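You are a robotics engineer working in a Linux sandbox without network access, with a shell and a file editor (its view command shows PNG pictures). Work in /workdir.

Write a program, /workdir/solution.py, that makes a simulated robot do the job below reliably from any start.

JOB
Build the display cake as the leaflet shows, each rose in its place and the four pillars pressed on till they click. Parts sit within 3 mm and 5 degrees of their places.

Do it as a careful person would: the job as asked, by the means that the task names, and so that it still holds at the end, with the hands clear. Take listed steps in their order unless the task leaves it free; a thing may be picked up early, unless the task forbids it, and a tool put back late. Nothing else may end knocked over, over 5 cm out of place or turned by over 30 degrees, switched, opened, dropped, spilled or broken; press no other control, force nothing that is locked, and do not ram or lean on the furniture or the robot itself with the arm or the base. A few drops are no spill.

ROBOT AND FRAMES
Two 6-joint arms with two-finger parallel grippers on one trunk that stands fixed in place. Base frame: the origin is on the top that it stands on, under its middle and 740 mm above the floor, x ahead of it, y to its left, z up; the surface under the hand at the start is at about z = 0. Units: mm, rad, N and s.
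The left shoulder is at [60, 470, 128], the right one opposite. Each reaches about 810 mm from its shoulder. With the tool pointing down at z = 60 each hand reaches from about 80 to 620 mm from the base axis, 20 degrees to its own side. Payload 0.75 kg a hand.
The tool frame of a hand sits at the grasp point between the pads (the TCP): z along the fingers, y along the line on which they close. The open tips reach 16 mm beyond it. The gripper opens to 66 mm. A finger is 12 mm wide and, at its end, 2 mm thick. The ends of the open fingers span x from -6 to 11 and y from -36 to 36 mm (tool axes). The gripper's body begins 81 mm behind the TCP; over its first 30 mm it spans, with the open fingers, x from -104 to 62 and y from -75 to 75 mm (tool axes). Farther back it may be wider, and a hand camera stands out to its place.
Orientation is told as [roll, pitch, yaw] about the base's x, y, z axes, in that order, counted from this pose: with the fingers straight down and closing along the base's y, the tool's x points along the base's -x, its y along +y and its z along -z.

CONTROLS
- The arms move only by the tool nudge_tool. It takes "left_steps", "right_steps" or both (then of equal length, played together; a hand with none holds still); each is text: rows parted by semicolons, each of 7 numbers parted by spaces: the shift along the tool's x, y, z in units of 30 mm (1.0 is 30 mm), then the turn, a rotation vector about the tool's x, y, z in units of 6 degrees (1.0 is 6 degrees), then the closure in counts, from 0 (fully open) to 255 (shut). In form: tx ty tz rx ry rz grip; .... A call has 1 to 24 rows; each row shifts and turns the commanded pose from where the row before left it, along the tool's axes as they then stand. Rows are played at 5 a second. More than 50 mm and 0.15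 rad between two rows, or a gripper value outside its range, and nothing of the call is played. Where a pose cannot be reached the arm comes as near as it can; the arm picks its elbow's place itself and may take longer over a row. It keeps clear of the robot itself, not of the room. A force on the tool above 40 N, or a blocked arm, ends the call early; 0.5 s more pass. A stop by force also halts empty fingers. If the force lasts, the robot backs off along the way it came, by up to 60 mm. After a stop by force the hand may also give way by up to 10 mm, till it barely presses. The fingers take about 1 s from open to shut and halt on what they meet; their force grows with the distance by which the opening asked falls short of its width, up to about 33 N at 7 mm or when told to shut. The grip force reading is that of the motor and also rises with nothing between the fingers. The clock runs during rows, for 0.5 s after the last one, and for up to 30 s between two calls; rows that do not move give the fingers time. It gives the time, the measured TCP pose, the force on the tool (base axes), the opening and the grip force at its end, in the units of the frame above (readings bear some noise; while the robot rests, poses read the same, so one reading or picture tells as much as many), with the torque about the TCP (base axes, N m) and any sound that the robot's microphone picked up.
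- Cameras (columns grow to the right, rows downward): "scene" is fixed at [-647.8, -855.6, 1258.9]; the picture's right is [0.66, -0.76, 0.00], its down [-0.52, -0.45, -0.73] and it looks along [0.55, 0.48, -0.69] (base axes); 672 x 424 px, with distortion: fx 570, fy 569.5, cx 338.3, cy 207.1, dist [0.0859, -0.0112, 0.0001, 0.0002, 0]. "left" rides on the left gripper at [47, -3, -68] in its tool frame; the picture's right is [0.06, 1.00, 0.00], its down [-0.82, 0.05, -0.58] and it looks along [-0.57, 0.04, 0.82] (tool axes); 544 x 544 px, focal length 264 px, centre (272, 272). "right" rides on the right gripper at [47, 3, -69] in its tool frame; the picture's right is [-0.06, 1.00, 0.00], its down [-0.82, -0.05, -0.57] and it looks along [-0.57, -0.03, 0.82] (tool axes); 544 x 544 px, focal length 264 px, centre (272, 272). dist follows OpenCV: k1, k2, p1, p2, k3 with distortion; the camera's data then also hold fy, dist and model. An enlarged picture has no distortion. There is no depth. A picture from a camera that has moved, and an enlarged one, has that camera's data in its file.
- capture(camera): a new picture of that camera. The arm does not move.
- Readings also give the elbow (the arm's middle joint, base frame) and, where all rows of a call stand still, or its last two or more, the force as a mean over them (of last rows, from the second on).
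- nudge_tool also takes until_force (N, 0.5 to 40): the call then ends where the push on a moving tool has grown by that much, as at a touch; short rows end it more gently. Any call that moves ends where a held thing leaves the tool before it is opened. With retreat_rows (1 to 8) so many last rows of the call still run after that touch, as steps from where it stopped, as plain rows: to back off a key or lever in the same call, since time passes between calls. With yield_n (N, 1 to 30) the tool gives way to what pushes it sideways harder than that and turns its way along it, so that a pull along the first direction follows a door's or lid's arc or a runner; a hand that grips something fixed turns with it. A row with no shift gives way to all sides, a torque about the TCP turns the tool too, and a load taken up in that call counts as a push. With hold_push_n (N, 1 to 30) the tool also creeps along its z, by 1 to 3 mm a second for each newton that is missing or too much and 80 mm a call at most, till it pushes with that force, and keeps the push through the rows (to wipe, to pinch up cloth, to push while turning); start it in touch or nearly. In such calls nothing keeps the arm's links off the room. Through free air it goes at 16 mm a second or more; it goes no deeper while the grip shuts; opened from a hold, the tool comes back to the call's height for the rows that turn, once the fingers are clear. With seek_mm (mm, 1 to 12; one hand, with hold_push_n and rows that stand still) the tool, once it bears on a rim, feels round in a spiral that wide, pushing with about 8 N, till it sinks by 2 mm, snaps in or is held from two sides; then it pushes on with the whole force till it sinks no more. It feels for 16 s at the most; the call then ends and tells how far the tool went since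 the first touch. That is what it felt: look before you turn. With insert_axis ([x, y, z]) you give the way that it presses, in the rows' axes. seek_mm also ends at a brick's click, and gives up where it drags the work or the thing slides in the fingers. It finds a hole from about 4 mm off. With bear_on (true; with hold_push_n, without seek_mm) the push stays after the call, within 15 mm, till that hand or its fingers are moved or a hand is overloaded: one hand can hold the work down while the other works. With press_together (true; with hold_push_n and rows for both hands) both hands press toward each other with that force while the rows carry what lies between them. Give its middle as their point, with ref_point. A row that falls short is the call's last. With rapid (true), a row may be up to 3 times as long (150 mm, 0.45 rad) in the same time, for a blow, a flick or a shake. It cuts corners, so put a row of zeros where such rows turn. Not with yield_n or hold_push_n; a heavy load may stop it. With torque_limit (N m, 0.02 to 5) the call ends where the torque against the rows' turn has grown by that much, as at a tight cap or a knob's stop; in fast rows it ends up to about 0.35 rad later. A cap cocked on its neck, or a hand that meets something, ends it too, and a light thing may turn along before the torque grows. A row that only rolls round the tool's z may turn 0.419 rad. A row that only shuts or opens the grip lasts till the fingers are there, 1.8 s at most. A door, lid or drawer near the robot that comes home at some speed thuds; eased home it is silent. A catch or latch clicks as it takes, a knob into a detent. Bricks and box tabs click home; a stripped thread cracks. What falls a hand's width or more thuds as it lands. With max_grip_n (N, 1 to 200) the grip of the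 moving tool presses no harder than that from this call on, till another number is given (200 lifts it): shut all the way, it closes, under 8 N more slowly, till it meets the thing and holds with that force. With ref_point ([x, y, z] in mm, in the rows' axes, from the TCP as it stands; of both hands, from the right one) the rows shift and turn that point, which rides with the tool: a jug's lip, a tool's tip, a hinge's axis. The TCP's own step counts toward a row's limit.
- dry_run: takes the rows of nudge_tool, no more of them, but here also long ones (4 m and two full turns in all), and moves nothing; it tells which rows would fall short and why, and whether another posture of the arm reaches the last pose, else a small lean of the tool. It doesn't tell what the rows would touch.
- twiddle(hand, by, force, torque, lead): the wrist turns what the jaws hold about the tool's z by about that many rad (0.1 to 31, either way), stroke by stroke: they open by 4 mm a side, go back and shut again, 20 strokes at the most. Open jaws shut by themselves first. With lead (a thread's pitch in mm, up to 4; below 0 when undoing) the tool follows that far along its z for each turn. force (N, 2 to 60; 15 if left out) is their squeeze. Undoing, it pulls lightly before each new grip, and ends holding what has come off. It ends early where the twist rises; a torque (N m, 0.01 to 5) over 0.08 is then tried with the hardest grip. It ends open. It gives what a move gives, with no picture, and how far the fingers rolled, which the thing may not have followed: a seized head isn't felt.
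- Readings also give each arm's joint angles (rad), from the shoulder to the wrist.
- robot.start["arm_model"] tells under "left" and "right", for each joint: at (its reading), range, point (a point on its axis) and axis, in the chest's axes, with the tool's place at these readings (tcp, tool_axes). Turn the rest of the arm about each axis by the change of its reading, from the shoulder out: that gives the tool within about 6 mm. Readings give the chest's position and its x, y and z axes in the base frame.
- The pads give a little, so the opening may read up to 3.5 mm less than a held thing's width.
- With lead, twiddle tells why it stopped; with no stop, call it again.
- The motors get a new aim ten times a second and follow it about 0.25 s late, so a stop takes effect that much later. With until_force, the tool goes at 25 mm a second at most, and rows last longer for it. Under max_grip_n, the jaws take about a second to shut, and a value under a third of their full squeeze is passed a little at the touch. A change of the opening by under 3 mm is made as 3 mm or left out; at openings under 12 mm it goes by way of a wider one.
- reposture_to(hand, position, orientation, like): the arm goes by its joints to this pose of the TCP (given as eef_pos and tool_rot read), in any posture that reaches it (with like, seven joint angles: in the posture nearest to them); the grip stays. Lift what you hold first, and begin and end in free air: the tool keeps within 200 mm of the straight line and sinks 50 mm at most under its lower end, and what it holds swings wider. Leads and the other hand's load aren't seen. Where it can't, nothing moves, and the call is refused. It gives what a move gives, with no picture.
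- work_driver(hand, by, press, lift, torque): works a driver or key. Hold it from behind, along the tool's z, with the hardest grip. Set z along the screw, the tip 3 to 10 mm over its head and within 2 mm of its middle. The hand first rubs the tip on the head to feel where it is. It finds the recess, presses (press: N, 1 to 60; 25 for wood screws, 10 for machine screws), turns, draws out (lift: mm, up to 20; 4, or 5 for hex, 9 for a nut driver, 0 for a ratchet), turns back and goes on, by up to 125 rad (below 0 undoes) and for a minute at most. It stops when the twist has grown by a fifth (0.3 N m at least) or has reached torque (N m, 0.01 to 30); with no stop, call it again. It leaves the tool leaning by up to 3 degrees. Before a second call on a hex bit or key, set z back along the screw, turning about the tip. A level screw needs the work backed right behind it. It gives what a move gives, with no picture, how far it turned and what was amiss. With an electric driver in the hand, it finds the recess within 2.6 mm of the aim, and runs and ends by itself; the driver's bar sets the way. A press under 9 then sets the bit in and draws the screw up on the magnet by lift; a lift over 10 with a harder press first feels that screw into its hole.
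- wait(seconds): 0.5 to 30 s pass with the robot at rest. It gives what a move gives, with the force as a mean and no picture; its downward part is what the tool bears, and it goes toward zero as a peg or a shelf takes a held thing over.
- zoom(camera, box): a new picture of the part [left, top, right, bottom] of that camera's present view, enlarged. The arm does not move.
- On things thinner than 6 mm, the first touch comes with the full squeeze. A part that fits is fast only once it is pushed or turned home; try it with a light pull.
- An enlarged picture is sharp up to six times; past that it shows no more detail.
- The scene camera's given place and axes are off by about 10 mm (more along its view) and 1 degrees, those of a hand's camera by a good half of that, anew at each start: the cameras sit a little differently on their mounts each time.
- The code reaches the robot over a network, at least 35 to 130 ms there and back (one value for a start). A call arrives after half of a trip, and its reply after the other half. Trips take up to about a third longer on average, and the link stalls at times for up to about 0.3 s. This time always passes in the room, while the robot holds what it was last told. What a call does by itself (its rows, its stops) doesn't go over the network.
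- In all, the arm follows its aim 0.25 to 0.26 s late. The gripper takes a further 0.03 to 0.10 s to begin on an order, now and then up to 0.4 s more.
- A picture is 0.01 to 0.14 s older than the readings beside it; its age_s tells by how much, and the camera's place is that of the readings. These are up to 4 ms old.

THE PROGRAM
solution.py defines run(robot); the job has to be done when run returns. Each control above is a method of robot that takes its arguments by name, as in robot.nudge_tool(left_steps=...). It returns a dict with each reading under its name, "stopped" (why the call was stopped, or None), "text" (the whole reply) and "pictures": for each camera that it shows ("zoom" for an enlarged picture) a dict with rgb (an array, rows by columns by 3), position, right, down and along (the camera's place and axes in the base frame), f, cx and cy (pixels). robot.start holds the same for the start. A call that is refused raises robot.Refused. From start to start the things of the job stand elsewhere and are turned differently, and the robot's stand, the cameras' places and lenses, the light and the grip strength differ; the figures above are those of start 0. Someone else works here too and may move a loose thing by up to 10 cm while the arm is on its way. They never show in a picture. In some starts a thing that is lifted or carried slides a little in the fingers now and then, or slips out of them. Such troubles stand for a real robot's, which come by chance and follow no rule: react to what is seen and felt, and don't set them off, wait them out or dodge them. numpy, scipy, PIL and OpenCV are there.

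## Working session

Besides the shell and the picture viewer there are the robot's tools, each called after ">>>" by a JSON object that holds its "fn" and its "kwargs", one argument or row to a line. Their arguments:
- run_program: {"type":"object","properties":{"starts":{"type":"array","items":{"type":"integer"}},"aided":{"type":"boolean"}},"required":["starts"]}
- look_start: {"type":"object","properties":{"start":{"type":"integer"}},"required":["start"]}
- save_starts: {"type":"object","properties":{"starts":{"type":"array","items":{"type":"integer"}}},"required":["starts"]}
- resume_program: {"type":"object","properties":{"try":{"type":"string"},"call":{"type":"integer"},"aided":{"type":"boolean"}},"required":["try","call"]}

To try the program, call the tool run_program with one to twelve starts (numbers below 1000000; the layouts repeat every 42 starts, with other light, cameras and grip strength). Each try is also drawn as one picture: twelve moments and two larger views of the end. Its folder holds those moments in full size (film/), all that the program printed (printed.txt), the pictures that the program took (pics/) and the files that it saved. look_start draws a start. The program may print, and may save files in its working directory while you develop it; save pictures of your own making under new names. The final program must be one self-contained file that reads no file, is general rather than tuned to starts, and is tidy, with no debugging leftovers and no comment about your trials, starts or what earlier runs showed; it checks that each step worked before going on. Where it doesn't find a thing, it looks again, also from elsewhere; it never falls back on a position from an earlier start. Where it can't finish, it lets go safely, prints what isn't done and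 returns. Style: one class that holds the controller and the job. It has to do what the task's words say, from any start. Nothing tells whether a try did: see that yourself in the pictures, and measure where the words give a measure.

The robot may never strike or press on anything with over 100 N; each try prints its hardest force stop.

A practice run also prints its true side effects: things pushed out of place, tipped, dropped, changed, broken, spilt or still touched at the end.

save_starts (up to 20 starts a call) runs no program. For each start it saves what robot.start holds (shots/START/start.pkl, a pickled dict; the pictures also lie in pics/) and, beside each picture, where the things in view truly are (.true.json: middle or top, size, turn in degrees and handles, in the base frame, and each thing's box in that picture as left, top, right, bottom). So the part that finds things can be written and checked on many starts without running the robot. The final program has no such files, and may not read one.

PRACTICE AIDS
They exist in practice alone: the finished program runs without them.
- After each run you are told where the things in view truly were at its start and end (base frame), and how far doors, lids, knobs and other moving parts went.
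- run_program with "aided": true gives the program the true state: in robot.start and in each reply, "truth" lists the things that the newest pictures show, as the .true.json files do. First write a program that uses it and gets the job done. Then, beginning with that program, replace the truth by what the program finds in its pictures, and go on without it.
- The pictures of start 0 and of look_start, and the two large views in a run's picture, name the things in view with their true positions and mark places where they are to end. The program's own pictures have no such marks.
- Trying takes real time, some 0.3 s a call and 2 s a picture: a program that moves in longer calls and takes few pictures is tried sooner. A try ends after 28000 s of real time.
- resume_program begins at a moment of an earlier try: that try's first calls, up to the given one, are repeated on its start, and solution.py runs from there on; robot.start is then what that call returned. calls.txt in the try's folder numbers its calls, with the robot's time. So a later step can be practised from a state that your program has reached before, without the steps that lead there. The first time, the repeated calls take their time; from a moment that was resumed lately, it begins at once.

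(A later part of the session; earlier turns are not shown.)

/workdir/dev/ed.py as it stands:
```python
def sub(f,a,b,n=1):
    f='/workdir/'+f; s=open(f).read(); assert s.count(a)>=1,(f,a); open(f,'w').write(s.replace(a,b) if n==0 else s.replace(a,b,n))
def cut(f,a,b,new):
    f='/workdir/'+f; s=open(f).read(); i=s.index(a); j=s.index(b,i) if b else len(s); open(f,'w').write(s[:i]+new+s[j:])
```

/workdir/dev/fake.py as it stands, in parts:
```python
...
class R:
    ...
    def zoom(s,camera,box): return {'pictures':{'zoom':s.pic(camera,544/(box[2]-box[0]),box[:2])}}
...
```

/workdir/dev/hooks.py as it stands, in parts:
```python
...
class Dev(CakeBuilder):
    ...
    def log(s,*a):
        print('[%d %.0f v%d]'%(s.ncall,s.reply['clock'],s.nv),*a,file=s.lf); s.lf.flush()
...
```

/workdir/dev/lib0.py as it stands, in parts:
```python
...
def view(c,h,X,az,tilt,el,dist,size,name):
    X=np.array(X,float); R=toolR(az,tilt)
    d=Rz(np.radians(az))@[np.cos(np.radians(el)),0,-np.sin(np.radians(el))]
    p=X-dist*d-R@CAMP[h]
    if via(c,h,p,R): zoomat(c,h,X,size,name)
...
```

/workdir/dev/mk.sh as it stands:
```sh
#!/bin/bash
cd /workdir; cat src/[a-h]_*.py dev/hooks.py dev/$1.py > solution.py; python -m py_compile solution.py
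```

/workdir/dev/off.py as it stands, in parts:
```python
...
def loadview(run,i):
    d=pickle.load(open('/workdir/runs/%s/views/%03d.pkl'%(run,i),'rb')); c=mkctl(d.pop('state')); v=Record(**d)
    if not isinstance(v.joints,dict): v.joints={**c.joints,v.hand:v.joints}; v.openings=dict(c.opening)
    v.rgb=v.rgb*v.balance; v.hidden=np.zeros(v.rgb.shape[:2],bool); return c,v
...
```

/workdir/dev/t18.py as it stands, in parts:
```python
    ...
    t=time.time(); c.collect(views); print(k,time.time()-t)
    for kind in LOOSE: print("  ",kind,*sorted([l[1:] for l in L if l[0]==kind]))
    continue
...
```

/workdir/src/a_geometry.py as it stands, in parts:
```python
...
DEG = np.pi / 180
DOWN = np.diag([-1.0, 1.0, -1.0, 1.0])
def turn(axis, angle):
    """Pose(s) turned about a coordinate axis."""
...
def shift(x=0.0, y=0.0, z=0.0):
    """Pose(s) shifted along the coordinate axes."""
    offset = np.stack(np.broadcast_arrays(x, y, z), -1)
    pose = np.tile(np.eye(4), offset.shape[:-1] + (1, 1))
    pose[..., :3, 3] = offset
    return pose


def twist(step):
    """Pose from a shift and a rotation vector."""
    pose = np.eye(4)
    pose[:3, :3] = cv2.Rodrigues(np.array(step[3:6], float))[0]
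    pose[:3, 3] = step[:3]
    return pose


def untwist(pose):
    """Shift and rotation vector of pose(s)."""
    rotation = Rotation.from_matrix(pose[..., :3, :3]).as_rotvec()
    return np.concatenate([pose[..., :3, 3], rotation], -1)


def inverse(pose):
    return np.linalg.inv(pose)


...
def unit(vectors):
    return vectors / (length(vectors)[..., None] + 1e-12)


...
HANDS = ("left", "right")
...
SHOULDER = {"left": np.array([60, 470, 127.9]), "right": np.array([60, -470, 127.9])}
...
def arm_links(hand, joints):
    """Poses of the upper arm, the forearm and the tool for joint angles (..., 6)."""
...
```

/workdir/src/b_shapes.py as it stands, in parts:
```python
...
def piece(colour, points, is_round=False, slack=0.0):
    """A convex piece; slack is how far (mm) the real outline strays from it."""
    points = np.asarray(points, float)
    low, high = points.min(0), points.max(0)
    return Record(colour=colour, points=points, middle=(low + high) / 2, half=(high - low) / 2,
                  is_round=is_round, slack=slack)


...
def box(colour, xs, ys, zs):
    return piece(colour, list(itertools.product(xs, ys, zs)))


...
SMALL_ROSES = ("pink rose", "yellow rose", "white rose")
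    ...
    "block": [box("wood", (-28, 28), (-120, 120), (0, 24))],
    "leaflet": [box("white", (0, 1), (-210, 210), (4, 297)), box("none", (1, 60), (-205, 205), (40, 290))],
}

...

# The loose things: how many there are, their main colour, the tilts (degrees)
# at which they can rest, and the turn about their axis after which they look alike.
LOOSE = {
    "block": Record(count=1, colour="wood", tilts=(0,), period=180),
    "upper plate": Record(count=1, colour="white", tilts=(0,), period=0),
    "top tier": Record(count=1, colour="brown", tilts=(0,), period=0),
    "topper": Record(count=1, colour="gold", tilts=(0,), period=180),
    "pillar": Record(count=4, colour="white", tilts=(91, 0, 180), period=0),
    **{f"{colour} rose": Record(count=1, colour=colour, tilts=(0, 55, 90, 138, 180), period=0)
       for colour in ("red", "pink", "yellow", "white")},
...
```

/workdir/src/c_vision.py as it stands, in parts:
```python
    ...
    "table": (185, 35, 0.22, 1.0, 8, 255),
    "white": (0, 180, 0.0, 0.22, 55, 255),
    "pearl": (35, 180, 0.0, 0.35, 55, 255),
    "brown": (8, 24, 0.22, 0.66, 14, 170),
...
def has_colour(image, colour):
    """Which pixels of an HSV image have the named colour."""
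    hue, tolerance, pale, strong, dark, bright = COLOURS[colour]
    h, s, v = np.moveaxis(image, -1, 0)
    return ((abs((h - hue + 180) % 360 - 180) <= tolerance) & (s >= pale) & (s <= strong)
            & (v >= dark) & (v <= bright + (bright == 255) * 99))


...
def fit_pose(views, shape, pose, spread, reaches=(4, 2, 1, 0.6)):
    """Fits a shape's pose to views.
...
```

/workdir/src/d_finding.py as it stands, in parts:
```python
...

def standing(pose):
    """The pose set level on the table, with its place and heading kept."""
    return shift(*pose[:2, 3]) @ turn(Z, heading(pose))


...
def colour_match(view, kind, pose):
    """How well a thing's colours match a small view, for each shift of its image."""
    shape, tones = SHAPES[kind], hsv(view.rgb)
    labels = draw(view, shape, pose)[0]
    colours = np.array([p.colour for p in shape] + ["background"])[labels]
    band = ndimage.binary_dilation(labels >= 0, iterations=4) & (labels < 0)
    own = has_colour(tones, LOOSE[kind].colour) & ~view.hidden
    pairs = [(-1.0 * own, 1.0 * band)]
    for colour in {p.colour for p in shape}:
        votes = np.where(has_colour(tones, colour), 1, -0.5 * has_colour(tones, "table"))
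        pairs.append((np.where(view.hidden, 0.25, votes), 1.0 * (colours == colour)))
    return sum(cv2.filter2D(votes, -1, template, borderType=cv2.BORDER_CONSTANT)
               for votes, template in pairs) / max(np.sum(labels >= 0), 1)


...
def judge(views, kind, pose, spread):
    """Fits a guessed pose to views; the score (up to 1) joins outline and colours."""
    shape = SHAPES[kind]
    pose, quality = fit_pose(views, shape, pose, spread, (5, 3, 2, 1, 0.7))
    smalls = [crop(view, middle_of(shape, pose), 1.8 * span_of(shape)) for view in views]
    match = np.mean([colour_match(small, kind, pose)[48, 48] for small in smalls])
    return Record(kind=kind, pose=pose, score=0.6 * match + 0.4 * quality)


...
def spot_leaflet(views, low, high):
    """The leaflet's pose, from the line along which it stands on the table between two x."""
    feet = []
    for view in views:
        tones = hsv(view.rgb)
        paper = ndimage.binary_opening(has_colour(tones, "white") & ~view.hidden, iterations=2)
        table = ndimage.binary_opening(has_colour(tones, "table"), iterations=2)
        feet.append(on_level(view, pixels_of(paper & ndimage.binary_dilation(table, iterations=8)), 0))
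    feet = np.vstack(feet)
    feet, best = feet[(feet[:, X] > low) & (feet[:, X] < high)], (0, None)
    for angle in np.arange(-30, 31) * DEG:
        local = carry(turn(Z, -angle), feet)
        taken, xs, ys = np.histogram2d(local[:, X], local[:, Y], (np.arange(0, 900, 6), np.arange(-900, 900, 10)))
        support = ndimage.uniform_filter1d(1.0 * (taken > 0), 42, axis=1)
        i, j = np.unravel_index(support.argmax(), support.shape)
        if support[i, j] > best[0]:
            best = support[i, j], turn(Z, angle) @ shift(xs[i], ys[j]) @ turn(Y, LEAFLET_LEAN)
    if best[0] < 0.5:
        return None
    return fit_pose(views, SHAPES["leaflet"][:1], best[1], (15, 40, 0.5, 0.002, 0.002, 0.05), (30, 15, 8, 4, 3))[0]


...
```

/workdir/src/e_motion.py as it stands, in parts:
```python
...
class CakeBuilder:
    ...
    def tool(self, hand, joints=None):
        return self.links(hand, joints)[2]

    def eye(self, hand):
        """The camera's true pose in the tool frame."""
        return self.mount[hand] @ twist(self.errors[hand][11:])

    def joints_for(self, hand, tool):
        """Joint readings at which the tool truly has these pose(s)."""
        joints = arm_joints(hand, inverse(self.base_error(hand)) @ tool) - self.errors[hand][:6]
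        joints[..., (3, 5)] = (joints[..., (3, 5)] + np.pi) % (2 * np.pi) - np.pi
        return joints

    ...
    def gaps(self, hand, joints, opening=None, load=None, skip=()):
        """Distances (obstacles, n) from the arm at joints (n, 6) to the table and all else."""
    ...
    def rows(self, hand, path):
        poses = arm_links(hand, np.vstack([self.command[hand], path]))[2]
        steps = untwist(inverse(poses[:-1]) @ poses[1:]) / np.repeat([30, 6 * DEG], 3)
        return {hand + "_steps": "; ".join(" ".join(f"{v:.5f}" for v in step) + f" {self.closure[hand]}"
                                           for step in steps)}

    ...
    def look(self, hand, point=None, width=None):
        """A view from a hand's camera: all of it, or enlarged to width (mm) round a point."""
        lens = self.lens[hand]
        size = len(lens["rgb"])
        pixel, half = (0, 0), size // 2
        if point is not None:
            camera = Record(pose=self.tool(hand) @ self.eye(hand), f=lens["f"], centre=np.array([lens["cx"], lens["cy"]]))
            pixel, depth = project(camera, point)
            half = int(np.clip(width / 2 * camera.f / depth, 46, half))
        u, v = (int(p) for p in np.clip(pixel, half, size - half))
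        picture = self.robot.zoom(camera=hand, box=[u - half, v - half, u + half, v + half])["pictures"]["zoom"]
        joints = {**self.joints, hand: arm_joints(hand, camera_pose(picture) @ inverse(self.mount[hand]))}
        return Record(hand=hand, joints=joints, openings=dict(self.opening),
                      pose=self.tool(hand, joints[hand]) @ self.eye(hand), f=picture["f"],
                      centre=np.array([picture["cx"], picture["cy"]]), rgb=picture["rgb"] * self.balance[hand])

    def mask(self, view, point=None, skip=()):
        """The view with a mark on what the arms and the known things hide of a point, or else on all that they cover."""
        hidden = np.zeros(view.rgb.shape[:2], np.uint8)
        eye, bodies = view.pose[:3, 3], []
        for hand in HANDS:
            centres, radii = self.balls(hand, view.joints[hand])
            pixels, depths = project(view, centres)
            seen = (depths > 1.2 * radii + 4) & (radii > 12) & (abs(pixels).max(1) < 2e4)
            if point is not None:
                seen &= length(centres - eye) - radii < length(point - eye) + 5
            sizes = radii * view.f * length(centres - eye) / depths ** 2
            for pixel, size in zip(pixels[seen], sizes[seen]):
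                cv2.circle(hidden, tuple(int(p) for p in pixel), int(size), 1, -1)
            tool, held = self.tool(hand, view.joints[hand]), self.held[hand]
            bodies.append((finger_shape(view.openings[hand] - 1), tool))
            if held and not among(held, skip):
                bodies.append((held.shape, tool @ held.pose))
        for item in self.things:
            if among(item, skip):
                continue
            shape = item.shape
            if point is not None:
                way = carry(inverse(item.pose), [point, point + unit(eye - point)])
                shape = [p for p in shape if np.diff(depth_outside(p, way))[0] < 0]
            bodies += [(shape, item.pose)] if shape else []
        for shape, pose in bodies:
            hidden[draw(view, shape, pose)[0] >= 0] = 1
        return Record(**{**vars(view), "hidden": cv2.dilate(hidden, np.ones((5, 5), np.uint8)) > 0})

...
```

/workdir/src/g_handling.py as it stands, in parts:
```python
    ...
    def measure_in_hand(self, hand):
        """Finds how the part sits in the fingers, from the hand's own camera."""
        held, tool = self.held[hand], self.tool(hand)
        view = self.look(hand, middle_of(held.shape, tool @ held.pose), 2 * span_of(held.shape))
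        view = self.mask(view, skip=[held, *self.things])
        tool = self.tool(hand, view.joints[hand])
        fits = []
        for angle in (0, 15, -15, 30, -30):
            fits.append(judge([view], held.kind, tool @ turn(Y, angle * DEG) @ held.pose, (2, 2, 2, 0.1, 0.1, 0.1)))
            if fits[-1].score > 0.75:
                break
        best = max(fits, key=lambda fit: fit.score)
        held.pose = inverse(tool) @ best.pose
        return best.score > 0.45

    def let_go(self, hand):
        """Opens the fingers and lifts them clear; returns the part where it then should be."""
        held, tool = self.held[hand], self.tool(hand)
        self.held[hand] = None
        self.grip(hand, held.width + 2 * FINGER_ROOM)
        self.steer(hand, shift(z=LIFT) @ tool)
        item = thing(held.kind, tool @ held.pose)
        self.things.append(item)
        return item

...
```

View /workdir/v/a.png

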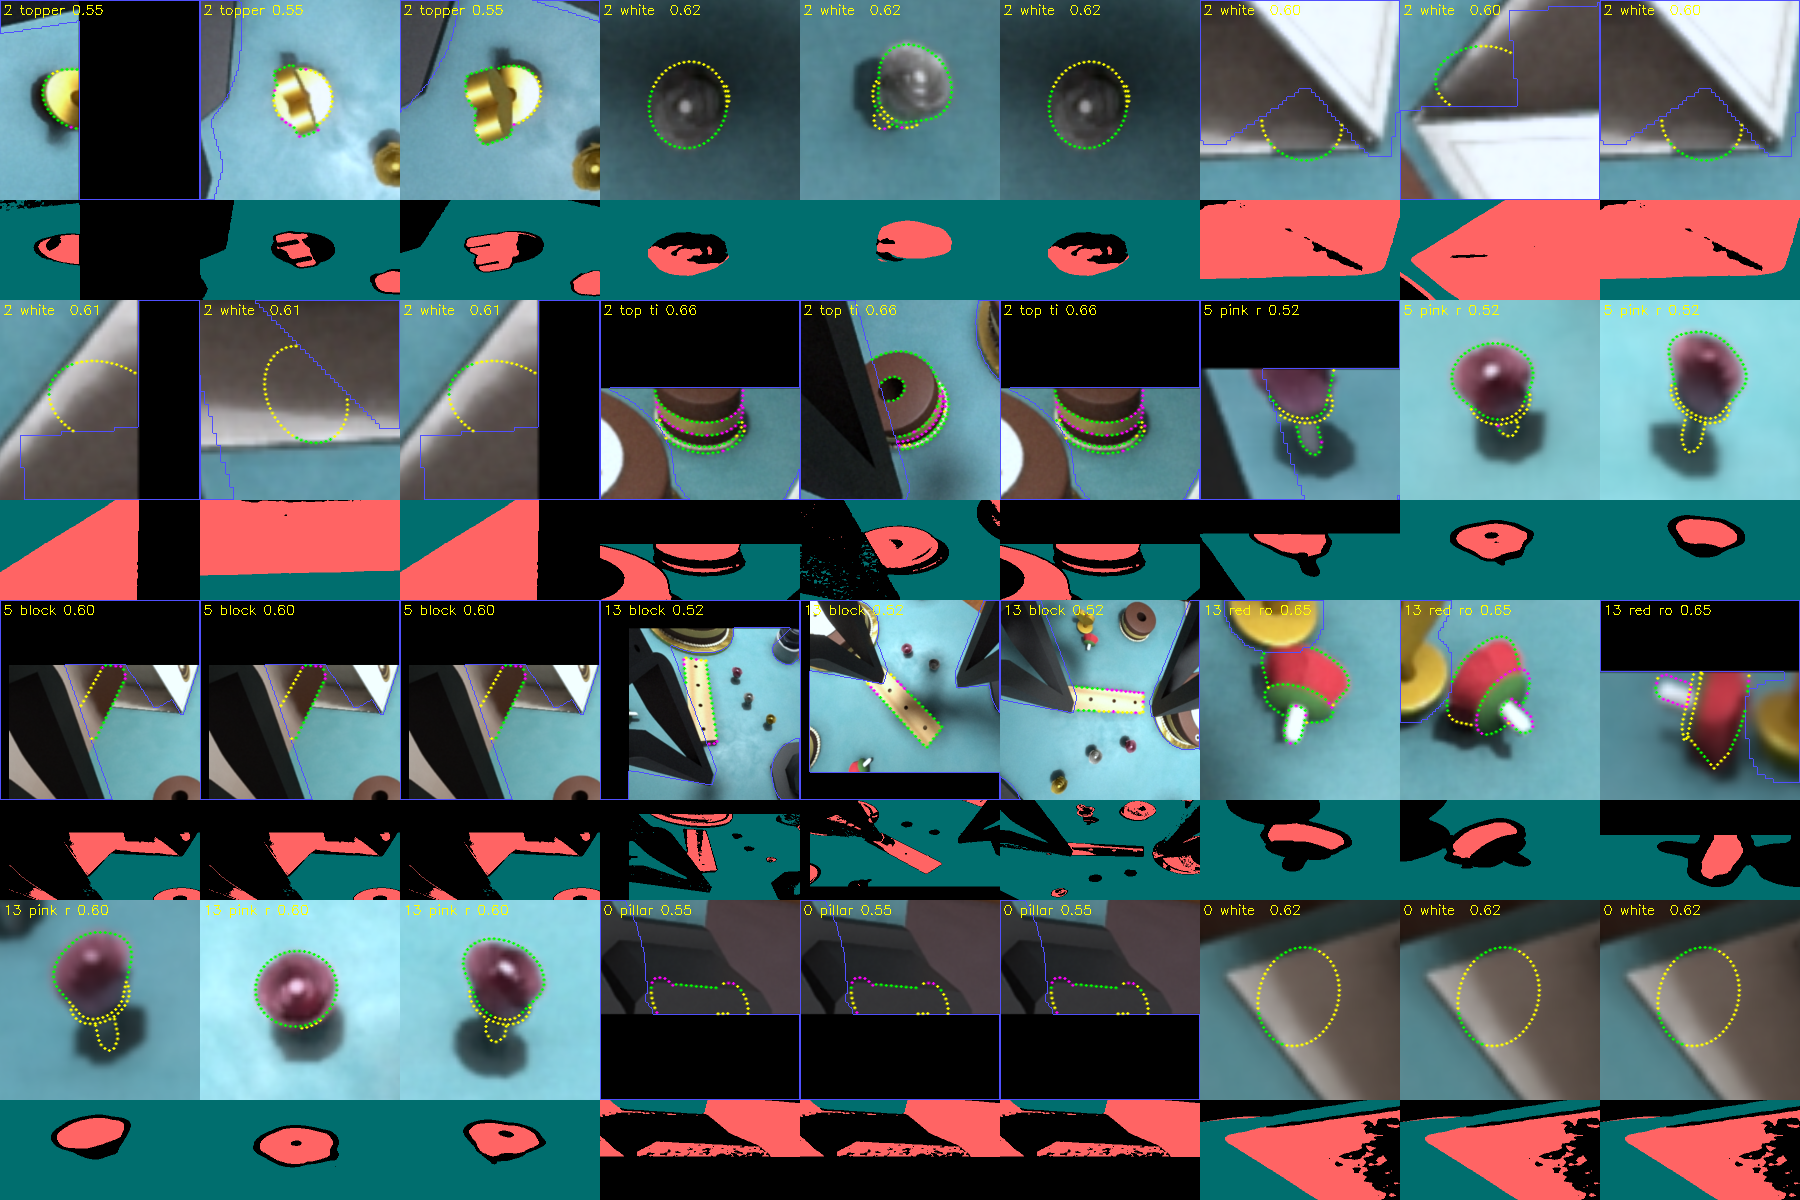

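```bash
cd /workdir && python - <<'E'
exec(open('/workdir/dev/ed.py').read())
sub('src/b_shapes.py','''box("none", (1, 60), (-205, 205), (40, 290))],''','''
                piece("none", [(x, y, z) for x, z in ((1, 4), (1, 297), (240, 122)) for y in (-212, 212)])],''')
sub('src/b_shapes.py','(4, 297)), \n','(4, 297)),\n')
sub('src/c_vision.py','"white": (0, 180, 0.0, 0.22, 55, 255)','"white": (0, 180, 0.0, 0.22, 28, 255)')
sub('src/c_vision.py','"pearl": (35, 180, 0.0, 0.35, 55, 255)','"pearl": (35, 180, 0.0, 0.35, 28, 255)')
sub('src/c_vision.py','''    return ((abs((h - hue + 180) % 360 - 180) <= tolerance) & (s >= pale) & (s <= strong)
''','''    if colour in ("gold", "wood"):
        pale = np.where(v > 235, 0.03, pale)
    return ((abs((h - hue + 180) % 360 - 180) <= tolerance) & (s >= pale) & (s <= strong)
''')
sub('src/d_finding.py','''paper = ndimage.binary_opening(has_colour(tones, "white") & ~view.hidden''','''paper = ndimage.binary_opening(has_colour(tones, "white") & (tones[..., 2] > 60) & ~view.hidden''')
sub('src/d_finding.py','''    own = has_colour(tones, LOOSE[kind].colour) & ~view.hidden
    pairs = [(-1.0 * own, 1.0 * band)]
''','''    foreign = 0.6 * has_colour(tones, LOOSE[kind].colour) + 0.4 * ~has_colour(tones, "table")
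    pairs = [(np.where(view.hidden, 0, -foreign), 1.0 * band)]
''')
sub('src/d_finding.py','''    return Record(kind=kind, pose=pose, score=0.6 * match + 0.4 * quality)''','''    is_usual = abs(tilt_of(pose) - LOOSE[kind].tilts[0]) < 10
    return Record(kind=kind, pose=pose, score=0.6 * match + 0.4 * quality + 0.06 * is_usual)''')
sub('src/d_finding.py','def standing(','''def tilt_of(pose):
    return np.arccos(np.clip(pose[Z, Z], -1, 1)) / DEG


def standing(''')
cut('src/b_shapes.py','    **{f"{colour} rose": Record','}\nTRUNK','''    "red rose": Record(count=1, colour="red", tilts=(90, 180, 138, 55, 0), period=0),
    **{kind: Record(count=1, colour=kind.split()[0], tilts=(0, 55, 90, 138, 180), period=0) for kind in SMALL_ROSES},
''')
sub('src/b_shapes.py','the tilts (degrees)\n# at which they can rest,','the tilts (degrees)\n# at which they can rest, the usual one first,')
cut('src/g_handling.py','        fits = []\n        for angle in (0, 15','    def let_go','''        fits = []
        for angle in (0, 15, -15, 30, -30):
            fits.append(fit_pose([view], held.shape, tool @ turn(Y, angle * DEG) @ held.pose,
                                 (2, 2, 2, 0.1, 0.1, 0.1), (5, 3, 2, 1, 0.7)))
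            if fits[-1][1] > 0.7:
                break
        pose, quality = max(fits, key=lambda fit: fit[1])
        held.pose = inverse(tool) @ pose
        return quality > 0.4 and quality

''')
E
sed -i 's/if t.kind==.leaflet.\]/if t.kind=="leaflet"]; c.things[-1].shape=SHAPES["leaflet"]/' dev/t18.py; sed -i 's/sorted(\[l\[1:\] for l in L if l\[0\]==kind\])/{(l[1][0]\/\/20,l[1][1]\/\/20):l[1:] for l in sorted(L,key=lambda l:l[3]) if l[0]==kind}.values()/' dev/t18.py; python dev/t18.py; dev/mk.sh x3
```

```text
0 25.88365650177002
   block ((269, 253, 12), 2, 0.7) ((269, 278, 12), 2, 0.89)
   upper plate ((376, -212, 17), 0, 0.87)
   top tier ((381, 212, 24), 0, 0.78)
   topper ((440, 401, 32), 1, 1.01)
   pillar ((-114, -482, 12), 91, 0.6) ((-106, 466, 12), 91, 0.6) ((119, -67, 12), 91, 0.84) ((167, -285, 12), 90, 0.84) ((358, -327, 12), 90, 0.93) ((242, -381, 12), 91, 0.96)
   red rose ((491, 222, 20), 90, 0.84)
   pink rose ((91, 337, 18), 0, 0.84)
   yellow rose ((391, 323, 18), 0, 0.87)
   white rose ((-60, 419, 18), 0, 0.53) ((-64, 419, 18), 0, 0.53) ((-60, 433, 18), 0, 0.6) ((-79, 445, 12), 55, 0.61) ((112, 169, 18), 0, 0.91)
2 11.497235774993896
   block ((604, 242, 12), 0, 0.53) ((321, 325, 12), 1, 0.81)
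   upper plate ((416, -179, 17), 0, 0.96)
   top tier ((554, 177, 24), 0, 0.77)
   topper ((148, 334, 31), 0, 0.7)
   pillar ((251, -250, 13), 91, 0.84) ((180, -180, 12), 91, 0.92) ((400, -348, 13), 91, 0.97) ((217, -376, 13), 91, 0.99)
   red rose ((371, 300, 22), 179, 0.69)
   pink rose ((585, 384, 18), 0, 0.81)
   yellow rose ((173, 258, 18), 0, 0.85)
   white rose ((503, 402, 18), 0, 0.88)
5 16.202754020690918
   block ((324, 270, 11), 3, 0.56) ((324, 243, 11), 3, 0.72) ((324, 218, 11), 2, 0.73) ((324, 229, 12), 2, 0.77)
   upper plate ((436, -306, 18), 0, 0.94)
   top tier ((473, 181, 24), 0, 0.84)
   topper ((127, 270, 31), 0, 0.96)
   pillar ((285, -503, 12), 91, 1.03) ((222, -331, 13), 91, 1.0) ((293, -252, 13), 91, 1.0) ((392, -464, 13), 91, 1.02)
   red rose ((479, 344, 20), 90, 0.8)
   pink rose ((132, -5, 18), 0, 0.64)
   yellow rose ((448, 443, 18), 0, 0.85)
   white rose ((423, 288, 18), 0, 0.92)
13 18.90791130065918
   block ((325, 215, 12), 1, 0.53) ((325, 225, 12), 2, 0.66) ((325, 199, 12), 1, 0.59)
   upper plate ((407, -472, 17), 0, 0.98)
   top tier ((571, 129, 24), 0, 0.8)
   topper ((525, 283, 31), 1, 0.89)
   pillar ((729, 227, 12), 91, 0.56) ((288, -296, 12), 91, 0.95) ((234, -438, 12), 91, 0.96) ((124, -340, 13), 91, 1.0) ((474, -340, 12), 91, 1.01)
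   red rose ((475, 266, 20), 90, 0.78)
   pink rose ((214, 140, 18), 0, 0.8)
   yellow rose ((142, 297, 18), 0, 0.78)
   white rose ((194, 228, 18), 0, 0.93)
```

>>> {"fn": "resume_program", "kwargs": {
  "try": "013_start0",
  "call": 107
}}

```text
start 0: the program ran to its end; ended at 414 s after 156 calls; force stops 0; side effects: none; picture: runs/014_start0/film.png
truly, at the start (base frame, mm): bottom tier middle [300.0, 0.0, 49.0], turned -90.0 degrees; red paste rose middle [493.0, 217.0, 18.0], turned -178.0 degrees; pink paste rose middle [93.0, 335.0, 18.0], turned 123.0 degrees; yellow paste rose middle [392.0, 319.0, 18.0], turned 120.0 degrees; white paste rose middle [113.0, 167.0, 18.0], turned 11.0 degrees; upper plate middle [375.0, -215.0, 17.0], turned -90.0 degrees; top tier middle [381.0, 208.0, 24.0], turned -85.0 degrees; heart topper middle [441.0, 396.0, 31.0], turned -65.0 degrees; cake pillar middle [118.0, -69.0, 11.0], turned 83.0 degrees; cake pillar middle [356.0, -330.0, 11.0], turned -90.0 degrees; cake pillar middle [240.0, -383.0, 11.0], turned 177.0 degrees; cake pillar middle [166.0, -287.0, 11.0], turned 112.0 degrees; flower block middle [270.0, 275.0, 12.0], turned -90.0 degrees; display cake leaflet middle [558.0, -250.0, 133.0], turned -91.0 degrees
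truly, at the end (base frame, mm): bottom tier middle [300.0, 0.0, 49.0], turned -90.0 degrees; red paste rose middle [300.0, -1.0, 92.0], turned 61.0 degrees; pink paste rose middle [93.0, 335.0, 18.0], turned 123.0 degrees; yellow paste rose middle [392.0, 319.0, 18.0], turned 120.0 degrees; white paste rose middle [113.0, 167.0, 18.0], turned 11.0 degrees; upper plate middle [375.0, -215.0, 17.0], turned -90.0 degrees; top tier middle [381.0, 208.0, 24.0], turned -85.0 degrees; heart topper middle [441.0, 396.0, 31.0], turned -65.0 degrees; cake pillar middle [118.0, -69.0, 11.0], turned 83.0 degrees; cake pillar middle [356.0, -330.0, 11.0], turned -90.0 degrees; cake pillar middle [240.0, -383.0, 11.0], turned 177.0 degrees; cake pillar middle [166.0, -287.0, 11.0], turned 112.0 degrees; flower block middle [270.0, 275.0, 12.0], turned -90.0 degrees; display cake leaflet middle [558.0, -250.0, 133.0], turned -91.0 degrees
```

```bash
cd /workdir && cut -c1-250 runs/014_start0/log.txt
```

```text
[110 194 v31] read_leaflet ['pink rose', 'yellow rose', 'white rose'] 
[110 194 v31] SAVED step1
[110 194 v31] ===== red rose
[117 203 v33]   found red rose [491.2 242.7  18.8] tilt 90.7 az -88 head 91.4
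[117 203 v33] inspect [491.2 242.7  18.8] tilt 90.7 az -88 head 91.4 
[117 203 v33] plan ('left', True, np.float64(3.78), 'grip', '[-4.9  0.  34.4] tilt 125.0 az 0 head 180.0', 'target', '[300.5   3.3  70. ] tilt 0.0 az 117 head -134.6') 
[139 227 v35] in hand 0.9585798816568047 moved [ 0.7  0.2 -0.4 -0.7 -0.3 -0.4] open 35.0
[139 227 v35] pick (True, 35.0, 6.4) 
[143 240 v35] watch True 
[148 244 v37] over cake q=0.94 at [ 2.1  1.6 28.4] lean [-0.2  0.3] head -135.0 surprise [-2.5  1.3 -0.6  0.4 -0.3 -0. ] cake moved [ 0.5  0.2 -0. ]
[153 247 v39] over cake q=0.93 at [ 2.4  0.8 18.9] lean [0.3 0.2] head -134.9 surprise [-1.9  0.5 -1.4 -0.2 -0.4  0.1] cake moved [-0.1 -0.  -0. ]
[163 256 v39] lower (np.float64(0.7), array([ 1.3, -0.1,  0.7,  0.1, -0.2, -0.2]), array([ 1.7, -3.7,  3.4])) 
[165 259 v39] press (None, array([ 1.9,  0.2,  0.8,  0.1, -0.3, -0. ]), array([-0.8,  2. ,  0.7])) 
[168 260 v41] over cake q=0.82 at [ 0.7 -0.8  0.3] lean [-0.2  0.2] head -135.1 surprise [-1.9  0.9 -0.5  0.2  0.2 -0. ] cake moved [ 0.1 -0.   0. ]
[173 265 v43] over cake q=0.87 at [ 0.8 -0.3  0.2] lean [-0.3 -0.4] head -134.8 surprise [-2.2  0.5 -0.6 -0.4  0.3  0.1] cake moved [ 0.  -0.2 -0.1]
[173 265 v43] add red rose True
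[173 265 v43] SAVED step2
[173 265 v43] ===== pink rose
[181 282 v45]   found pink rose [ 91.  337.2   0.2] tilt 0.2 az -153 head 5.1
[181 282 v45] inspect [ 91.  337.2   0.2] tilt 0.2 az -153 head 5.1 
[181 282 v45] plan ('left', True, np.float64(3.38), 'grip', '[ 1.7 -1.7 36.6] tilt 160.0 az 135 head -45.0', 'target', '[232.2  56.5  66.8] tilt 0.0 az 55 head 15.3') 
[189 294 v46] NOTE None ["left hand out of reach, approached as far as the arm can: row 1 (row 1: the arm would meet the robot's body; short by 4.0 mm and 0.0 rad)"]
[190 295 v46] pick (False, 44.1, 0.0) 
[197 308 v48]   found pink rose [ 91.  337.4   0.4] tilt 0.3 az -166 head -3.6
[197 308 v48] inspect [ 91.  337.4   0.4] tilt 0.3 az -166 head -3.6 
[197 308 v48] plan ('left', True, np.float64(3.29), 'grip', '[ 2.1 -1.2 36.6] tilt 160.0 az 150 head -30.0', 'target', '[232.2  56.5  66.8] tilt 0.0 az -58 head 0.3') 
[204 317 v49] NOTE None ["left hand out of reach, approached as far as the arm can: row 2 (row 2: the arm would meet the robot's body; short by 6.0 mm and 0.0 rad)"]
[205 319 v49] pick (False, 44.1, 0.0) 
[212 330 v51]   found pink rose [ 91.1 337.4   0.4] tilt 0.3 az -150 head -5.7
[212 330 v51] inspect [ 91.1 337.4   0.4] tilt 0.3 az -150 head -5.7 
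[212 330 v51] plan ('left', True, np.float64(3.28), 'grip', '[ 2.1 -1.2 36.6] tilt 160.0 az 150 head -30.0', 'target', '[232.2  56.5  66.8] tilt 0.0 az -58 head 0.3') 
[219 341 v52] NOTE None ["left hand out of reach, approached as far as the arm can: row 2 (row 2: the arm would meet the robot's body; short by 7.0 mm and 0.0 rad)"]
[220 342 v52] pick (False, 44.1, 0.0) 
[227 354 v54]   found pink rose [ 91.  337.5   0.2] tilt 0.3 az -117 head -4.8
[227 354 v54] inspect [ 91.  337.5   0.2] tilt 0.3 az -117 head -4.8 
[227 354 v54] plan ('left', True, np.float64(3.28), 'grip', '[ 2.1 -1.2 36.6] tilt 160.0 az 150 head -30.0', 'target', '[232.2  56.5  66.8] tilt 0.0 az -58 head 0.3') 
[235 366 v55] NOTE None ["left hand out of reach, approached as far as the arm can: row 2 (row 2: the arm would meet the robot's body; short by 7.0 mm and 0.0 rad)"]
[236 367 v55] pick (False, 44.1, 0.0) 
[243 379 v57]   found pink rose [ 91.  337.2   0.3] tilt 0.1 az -121 head 3.1
[243 379 v57] inspect [ 91.  337.2   0.3] tilt 0.1 az -121 head 3.1 
[243 379 v57] plan ('left', True, np.float64(3.42), 'grip', '[ 2.1 -1.2 36.6] tilt 160.0 az 150 head -30.0', 'target', '[232.2  56.5  66.8] tilt 0.0 az -58 head 0.3') 
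[250 389 v58] NOTE None ["left hand out of reach, approached as far as the arm can: row 1 (row 1: the arm would meet the robot's body; short by 7.0 mm and 0.0 rad)"]
[251 390 v58] pick (False, 44.1, 0.0) 
[258 403 v60]   found pink rose [ 91.  337.3   0.1] tilt 0.3 az -125 head -12.4
[258 403 v60] inspect [ 91.  337.3   0.1] tilt 0.3 az -125 head -12.4 
[258 403 v60] plan ('left', True, np.float64(3.42), 'grip', '[ 2.3 -0.6 36.6] tilt 160.0 az 165 head -15.0', 'target', '[232.2  56.5  66.8] tilt 0.0 az -6 head -14.7') 
[263 413 v61] NOTE None ["left hand out of reach, approached as far as the arm can: row 3 (row 3: the arm would meet the robot's body; short by 5.0 mm and 0.0 rad)"]
[264 414 v61] pick (False, 44.1, 0.0) 
[264 414 v61] add pink rose False
[264 414 v61] real time 174.54311871528625 cpu 14.709706966
[264 414 v61] SAVED end
```

```bash
cd /workdir && cat > dev/t20.py <<'E'
exec(open('/workdir/dev/off.py').read())
for i in range(33,43):
    c,v=loadview('014_start0',i); h=v.hand
    print(i,h,untwist(inverse(c.tool(h))@c.tool(h,v.joints[h]))*[1,1,1,1e3,1e3,1e3])
tr=pickle.load(open('/workdir/runs/014_start0/trace.pkl','rb'))
for n,cmd,j,r in tr:
    if 33<=n<=66: print(n+108,r['clock'],r['left_eef_pos'],r['left_tool_rot'],r['left_contact_force'],np.round((cmd['left']-j['left'])*1e3))
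E
python dev/t20.py
```

```text
33 left [-0.31  1.21 -0.69  0.06  0.46  1.49]
34 left [ 0.2   0.76 -1.1   1.16 -2.97  1.31]
35 left [ 2.18  0.94 -1.21  2.56 -2.52  1.81]
36 right [ 0.62 -0.19 -0.78  0.3   0.1   1.92]
37 left [ 1.75  0.8  -1.07  1.95 -2.5   0.68]
38 right [ 0.81 -0.11 -0.69 -0.03 -0.73  1.73]
39 left [ 1.61  0.71 -1.32  1.66 -3.05  1.21]
40 right [ 0.51  0.06 -0.62  0.59  0.22  0.29]
41 left [ 1.99  1.2  -1.44 -0.27 -1.56  0.49]
42 right [ 0.53 -0.37 -0.46  0.9   0.49  0.65]
```

```bash
cd /workdir && cat > dev/t21.py <<'E'
exec(open('/workdir/dev/off.py').read())
for run in ('013_start0','013_start2'):
  for h in HANDS:
    A=[];B=[]
    for i in range(50):
        c,v=loadview(run,i)
        if v.hand==h and i not in (0,11): A.append(arm_links(h,c.joints[h])[2]); B.append(arm_links(h,v.joints[h])[2])
    A=np.array(A);B=np.array(B)
    d=untwist(inverse(A)@B)*[1,1,1,1e3,1e3,1e3]; print(run,h,len(A),'raw rms',np.sqrt((d**2).mean(0)))
    def f(x):
        A2=A.copy(); A2[:,:3,3]+=x[:3]; A2[:,:3,:3]=twist(np.r_[0,0,0,x[3:6]/1e3])[:3,:3]@A[:,:3,:3]
        return (untwist(inverse(A2@twist(x[6:]/[1,1,1,1e3,1e3,1e3]))@B)*[1,1,1,1e3,1e3,1e3]).ravel()
    r=least_squares(f,np.zeros(12),loss='soft_l1'); print('   x',r.x,'res',np.median(abs(r.fun.reshape(-1,6)),0))
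s=pickle.load(open('/workdir/shots/0/start.pkl','rb')); print(s['left_eef_pos'],s['left_tool_rot'],s['left_joint angles'], s['arm_model']['left'])
tr=pickle.load(open('/workdir/runs/014_start0/trace.pkl','rb'))
for n,cmd,j,r in tr:
    if 141<=n<=171: 
        q=np.array(r['left_joint angles'])[[0,1,3,4,5,6]]
        print(n,r['clock'],r['left_eef_pos'],r['left_tool_rot'],r['left_contact_force'],np.round((cmd['left']-j['left'])*1e3),np.round((q-j['left'])*1e3))
E
python dev/t21.py
```

```text
013_start0 left 27 raw rms [0.78 0.72 0.4  1.92 1.44 1.92]
   x [ 0.86 -0.15 -1.16 -0.17  1.16  0.24  0.63  0.14 -1.23  1.4  -1.19  2.02] res [0.12 0.08 0.11 0.48 0.43 0.56]
013_start0 right 21 raw rms [0.69 0.9  0.37 1.2  1.67 1.22]
   x [ 0.22 -0.85 -0.26 -0.18  1.39  0.07  0.4   0.74 -0.33  0.88 -1.41  0.86] res [0.1  0.09 0.07 0.49 0.39 0.35]
013_start2 left 28 raw rms [1.27 0.86 0.37 1.46 1.38 0.91]
   x [ 1.13  0.04 -1.46 -0.36 -1.06 -0.96  1.29 -0.15 -1.13 -0.62  1.27 -1.51] res [0.1  0.13 0.1  0.44 0.46 0.46]
013_start2 right 20 raw rms [0.87 0.96 0.44 0.95 1.54 0.7 ]
   x [ 0.54 -0.94 -0.38 -0.5  -1.09 -0.62  0.46  0.93 -0.23 -0.7   1.06 -0.41] res [0.11 0.1  0.14 0.56 0.42 0.21]
[292.2, 199.4, 281.4] [0.01, 0.007, -0.006] [0.862, 0.014, 0.0, 1.375, -0.002, 1.765, 0.857] {'at': [0.86272, 0.01449, 0.0, 1.37514, -0.00157, 1.7654, 0.85731], 'range': [[-3.05433, 3.05433], [-1.81514, 1.22173], [0.0, 0.0], [0.03491, 3.10669], [-3.05433, 3.05433], [-1.8326, 2.19911], [-3.05433, 3.05433]], 'point': [[60.0, 470.0, -48.0], [60.0, 470.0, 0.0], [60.0, 470.0, 0.0], [101.6, 421.5, 299.1], [229.5, 272.0, 335.2], [293.5, 197.3, 353.2], [292.7, 198.5, 248.4]], 'axis': [[0.0, 0.0, -1.0], [0.7596, 0.6504, 0.0], [0.0, 0.0, 0.0], [0.7596, 0.6504, 0.0], [-0.6398, 0.7472, -0.1801], [0.7594, 0.6506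, 0.0016], [0.0075, -0.0112, 0.9999]], 'slides': [False, False, False, False, False, False, False], 'tcp': [292.1, 199.6, 153.5], 'tool_axes': [[-1.0, 0.0042, 0.0068], [0.0043, 0.9999, 0.0112], [-0.0067, 0.0112, -0.9999]]}
141 233.2 [310.0, 0.5, 312.4] [-0.198, -0.939, -2.138] [0.4, 0.7, -2.4] [  -48.   301.     6. -1491.   181.   246.] [ 0. -3.  5. -2. -1. -3.]
142 235.9 [307.6, 4.2, 142.8] [0.005, -0.941, -2.313] [4.9, -5.1, -1.7] [  -1.   69. -732.   30.  424.  619.] [-0.  0.  2. -1.  1. -0.]
143 240.0 [307.3, 4.4, 143.0] [0.007, -0.939, -2.314] [3.8, -4.2, -0.8] [ -1. -19.   2.   1.   3.  -9.] [-1. -0.  1.  1. -1. -2.]
144 241.1 [306.8, 5.9, 133.9] [0.03, -0.932, -2.332] [1.1, -1.1, 0.9] [ -1. -17. -28.   0.  29.  26.] [ 1.  1.  0. -0.  2. -1.]
145 241.9 [305.7, 4.6, 131.3] [0.019, -0.941, -2.337] [-4.0, 3.9, 0.0] [ -1.  -6.  16.   3. -12.  -7.] [-0. -1. -0. -1. -1. -0.]
146 243.6 [305.7, 4.4, 131.5] [0.021, -0.941, -2.338] [-4.3, 4.9, -0.1] [ -1.   9.  -8.  11.   6. -14.] [-1.  2. -2. -1.  1. -0.]
149 244.9 [306.3, 3.6, 123.5] [0.019, -0.942, -2.34] [1.9, -0.3, 1.8] [-1. -7. -9.  8. 12.  1.] [-1. -0. -2. -1. -1. -1.]
150 245.7 [306.4, 3.5, 122.3] [0.014, -0.942, -2.337] [-0.4, 0.7, 0.8] [ -1.   6.   6.  10.  -3. -13.] [-1. -2.  2. -1. -2. -1.]
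151 247.4 [306.3, 3.6, 122.0] [0.014, -0.942, -2.336] [-0.7, 1.5, 0.5] [-1.  8.  1.  9.  5. -8.] [-1.  1.  0. -1. -1. -1.]
154 248.7 [305.8, 3.9, 121.4] [0.013, -0.939, -2.337] [-1.6, 2.3, 0.4] [-2.  9. -1. 12.  5. -8.] [ 0.  1. -1.  1. -0. -0.]
155 249.6 [305.9, 3.1, 120.7] [0.016, -0.939, -2.342] [-2.1, 1.4, 1.0] [  1.   2.   5.   6.  -1. -10.] [-1.  1. -0.  1.  1. -1.]
156 250.4 [305.8, 2.7, 119.5] [0.024, -0.939, -2.352] [0.5, -0.5, 2.0] [ 0.  2. -0.  7.  0. -3.] [ 1. -2.  3.  1. -3. -1.]
157 251.3 [304.6, 3.1, 114.5] [0.011, -0.941, -2.335] [0.3, 0.3, 1.3] [-2. -1.  1.  3.  4. -5.] [-0.  1. -1. -0.  0. -0.]
158 252.1 [304.4, 3.2, 112.2] [0.007, -0.941, -2.333] [-3.2, 3.7, 1.1] [-3.  2.  8.  5. -2. -6.] [-0.  1. -2. -3.  1. -0.]
159 252.9 [304.8, 3.4, 108.7] [0.016, -0.939, -2.348] [-1.6, 0.2, 1.3] [-5. -0.  0.  2. -2.  1.] [ 0.  1. -1. -1.  1. -1.]
160 253.8 [304.5, 2.8, 105.4] [0.014, -0.936, -2.339] [0.9, -1.9, 2.5] [-8.  3.  1.  0.  5. -6.] [-1.  2. -2. -2.  0.  1.]
161 254.8 [304.7, 2.7, 103.0] [0.012, -0.935, -2.339] [-2.4, 1.9, 1.7] [-8. -4. 10.  5. -2. -5.] [-1. -0. -0. -1.  0. -0.]
162 255.7 [304.8, 2.7, 103.0] [0.01, -0.937, -2.337] [1.0, -1.7, 2.9] [-11.   3.   9.   5.  -0. -13.] [-0. -1.  0.  1. -0. -1.]
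163 256.5 [304.7, 2.9, 102.9] [0.017, -0.941, -2.346] [1.7, -3.7, 3.4] [-12.  -4.  13.   4.  -4.  -9.] [-0. -2.  0. -0. -1.  0.]
164 257.6 [304.7, 2.7, 102.8] [0.016, -0.942, -2.342] [-2.7, 4.5, 2.7] [-14.  -7.  13.   1.  -4. -14.] [-0. -1.  0. -0.  0. -0.]
165 258.9 [304.5, 2.3, 103.0] [0.016, -0.942, -2.342] [-0.8, 2.0, 0.7] [ -3.   3.   7.   4.  -4. -16.] [-0. -1.  1. -0.  0. -2.]
166 260.5 [304.5, 2.3, 102.9] [0.016, -0.942, -2.342] [-0.5, 1.6, 0.8] [ -2.  -1.   4.   8.   0. -11.] [-0. -1.  1. -0.  1. -1.]
169 262.2 [304.3, 2.0, 103.6] [0.019, -0.946, -2.346] [0.5, 0.8, 0.8] [-1. -1.  4.  4. -1. -8.] [ 0. -2.  2. -1. -1. -0.]
170 263.7 [303.8, 0.6, 141.7] [-0.004, -0.953, -2.332] [0.8, -0.6, -2.7] [  -2.   35.   72.   19.  -71. -104.] [ 1. -0.  3.  0. -3. -0.]
171 265.3 [303.5, 0.4, 142.5] [0.0, -0.953, -2.336] [-0.1, -0.3, -2.0] [ -2. -27.   1.  -2.  -3.  -1.] [ 0. -1.  1. -1. -0.  0.]
```

```bash
cd /workdir && python - <<'E'
exec(open('/workdir/dev/ed.py').read())
cut('src/e_motion.py','        picture = self.robot.zoom(','    def mask','''        picture = self.robot.zoom(camera=hand, box=[u - half, v - half, u + half, v + half])["pictures"]["zoom"]
        return Record(hand=hand, joints=dict(self.joints), openings=dict(self.opening), pose=pose, f=picture["f"],
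                      centre=np.array([picture["cx"], picture["cy"]]), rgb=picture["rgb"] * self.balance[hand])

''')
sub('src/e_motion.py','''        lens = self.lens[hand]
        size''','''        lens, pose = self.lens[hand], self.tool(hand) @ self.eye(hand)
        size''')
sub('src/e_motion.py','camera = Record(pose=self.tool(hand) @ self.eye(hand), f=','camera = Record(pose=pose, f=')
E
cat > dev/x4.py <<'E'
def experiment(c):
    r=c.robot.zoom(camera='left',box=[0,0,544,544]); c.log(list(r),r['text'])
    out=[]; rng=np.random.default_rng(1); hand='left'
    c.table=np.array([(-300.,-900),(900,900)])
    while len(out)<420:
        mode=len(out)%3
        if mode==0: a=rng.uniform(-100,30)*DEG; p=SHOULDER[hand][:2]+rng.uniform(110,230)*np.array([np.cos(a),np.sin(a)])
        elif mode==1: a=rng.uniform(-40,90)*DEG; p=rng.uniform(70,220)*np.array([np.cos(a),np.sin(a)])
        else: a=rng.uniform(-70,30)*DEG; p=SHOULDER[hand][:2]+rng.uniform(130,260)*np.array([np.cos(a),np.sin(a)])
        tool=shift(*p,rng.uniform(15,60))@turn(Z,rng.uniform(-np.pi,np.pi))@turn(Y,rng.uniform(-50,50)*DEG)@DOWN
        q=c.joints_for(hand,tool[None]); g=c.gaps(hand,q)
        if g[0,0]<0 or g[1,0]<0 or not -15<g[2:].min()<28: continue
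        # approach from a free pose
        away=unit(np.r_[np.array([300,200])-p,60]); up=shift(*(away*110))@tool
        qu=c.joints_for(hand,up[None])
        if c.gaps(hand,qu).min()<15: continue
        path=np.vstack([np.linspace(c.command[hand],qu[0],7)[1:],q])
        try: r=c.robot.dry_run(**c.rows(hand,path))
        except Exception as e: c.log(e); continue
        out.append((mode,up,tool,r['text']))
        if len(out)<6: c.log(list(r),r['text'])
    pickle.dump(out,open('dry.pkl','wb'))
E
dev/mk.sh x4
```

```text
(no output)
```

>>> {"fn": "run_program", "kwargs": {
  "starts": [0],
  "aided": true
}}

```text
start 0: the program ran to its end; ended at 66 s after 421 calls; force stops 0; side effects: none; picture: runs/015_start0/film.png
truly, at the start (base frame, mm): bottom tier middle [300.0, 0.0, 49.0], turned -90.0 degrees; red paste rose middle [493.0, 217.0, 18.0], turned -178.0 degrees; pink paste rose middle [93.0, 335.0, 18.0], turned 123.0 degrees; yellow paste rose middle [392.0, 319.0, 18.0], turned 120.0 degrees; white paste rose middle [113.0, 167.0, 18.0], turned 11.0 degrees; upper plate middle [375.0, -215.0, 17.0], turned -90.0 degrees; top tier middle [381.0, 208.0, 24.0], turned -85.0 degrees; heart topper middle [441.0, 396.0, 31.0], turned -65.0 degrees; cake pillar middle [118.0, -69.0, 11.0], turned 83.0 degrees; cake pillar middle [356.0, -330.0, 11.0], turned -90.0 degrees; cake pillar middle [240.0, -383.0, 11.0], turned 177.0 degrees; cake pillar middle [166.0, -287.0, 11.0], turned 112.0 degrees; flower block middle [270.0, 275.0, 12.0], turned -90.0 degrees; display cake leaflet middle [558.0, -250.0, 133.0], turned -91.0 degrees
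truly, at the end (base frame, mm): bottom tier middle [300.0, 0.0, 49.0], turned -90.0 degrees; red paste rose middle [493.0, 217.0, 18.0], turned -178.0 degrees; pink paste rose middle [93.0, 335.0, 18.0], turned 123.0 degrees; yellow paste rose middle [392.0, 319.0, 18.0], turned 120.0 degrees; white paste rose middle [113.0, 167.0, 18.0], turned 11.0 degrees; upper plate middle [375.0, -215.0, 17.0], turned -90.0 degrees; top tier middle [381.0, 208.0, 24.0], turned -85.0 degrees; heart topper middle [441.0, 396.0, 31.0], turned -65.0 degrees; cake pillar middle [118.0, -69.0, 11.0], turned 83.0 degrees; cake pillar middle [356.0, -330.0, 11.0], turned -90.0 degrees; cake pillar middle [240.0, -383.0, 11.0], turned 177.0 degrees; cake pillar middle [166.0, -287.0, 11.0], turned 112.0 degrees; flower block middle [270.0, 275.0, 12.0], turned -90.0 degrees; display cake leaflet middle [558.0, -250.0, 133.0], turned -91.0 degrees
```

```bash
cd /workdir && cut -c1-700 runs/015_start0/log.txt | head -12; cat > dev/t22.py <<'E'
exec(open('/workdir/dev/off.py').read())
import re,collections
D=pickle.load(open('/workdir/runs/015_start0/dry.pkl','rb'))
print(collections.Counter(re.sub(r'[\d.]+','#',t)[:150] for *_,t in D).most_common(12))
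E
python dev/t22.py
```

```text
[0 0 v0] ['stopped', 'text', '1.00 times; it has an f, cx and cy of its own', 'truth', 'pictures'] 1.00 times; it has an f, cx and cy of its own
[0 0 v0] ['stopped', 'text', 'every row is in reach', 'truth', 'pictures'] every row is in reach
[0 0 v0] ['stopped', 'text', 'every row is in reach', 'truth', 'pictures'] every row is in reach
[0 0 v0] ['stopped', 'text', 'left hand would fall short', 'truth', 'pictures'] left hand would fall short: row 7 (row 7: the arm would meet the robot's body; short by 36.0 mm and 0.0 rad; no clear posture reaches the last pose from here; it does with the tool turned by [0.052, 0.436, 0.297] rad about the base axes)
[0 0 v0] ['stopped', 'text', 'left hand would fall short', 'truth', 'pictures'] left hand would fall short: row 7 (row 7: the arm would meet the robot's body; short by 30.0 mm and 0.0 rad; no clear posture reaches the last pose from here; it does with the tool turned by [-0.367, 0.349, -0.122] rad about the base axes)
[0 0 v0] ['stopped', 'text', 'every row is in reach', 'truth', 'pictures'] every row is in reach
[0 0 v0] real time 93.89635181427002 cpu 5.921108064
[0 0 v0] SAVED end
[('every row is in reach', 236), ("left hand would fall short: row # (row #: the arm would meet the robot's body; short by # mm and # rad; no clear posture reaches the last pose from he", 178), ("left hand would fall short: row # (row #: the arm would meet the robot's body; short by # mm and # rad; another posture of the arm reaches the last po", 2), ('left hand would fall short: row # (row #: joint # at its end (# is at the shoulder); short by # mm and # rad; another posture of the arm reaches the l', 2), ("left hand would fall short: row # (row #: the arm can't take that pose from this posture; short by # mm and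 # rad; no clear posture reaches the last p", 1), ("left hand would fall short: row #, # (row #: the arm would meet the robot's body; short by # mm and # rad; no clear posture reaches the last pose from", 1)]
```

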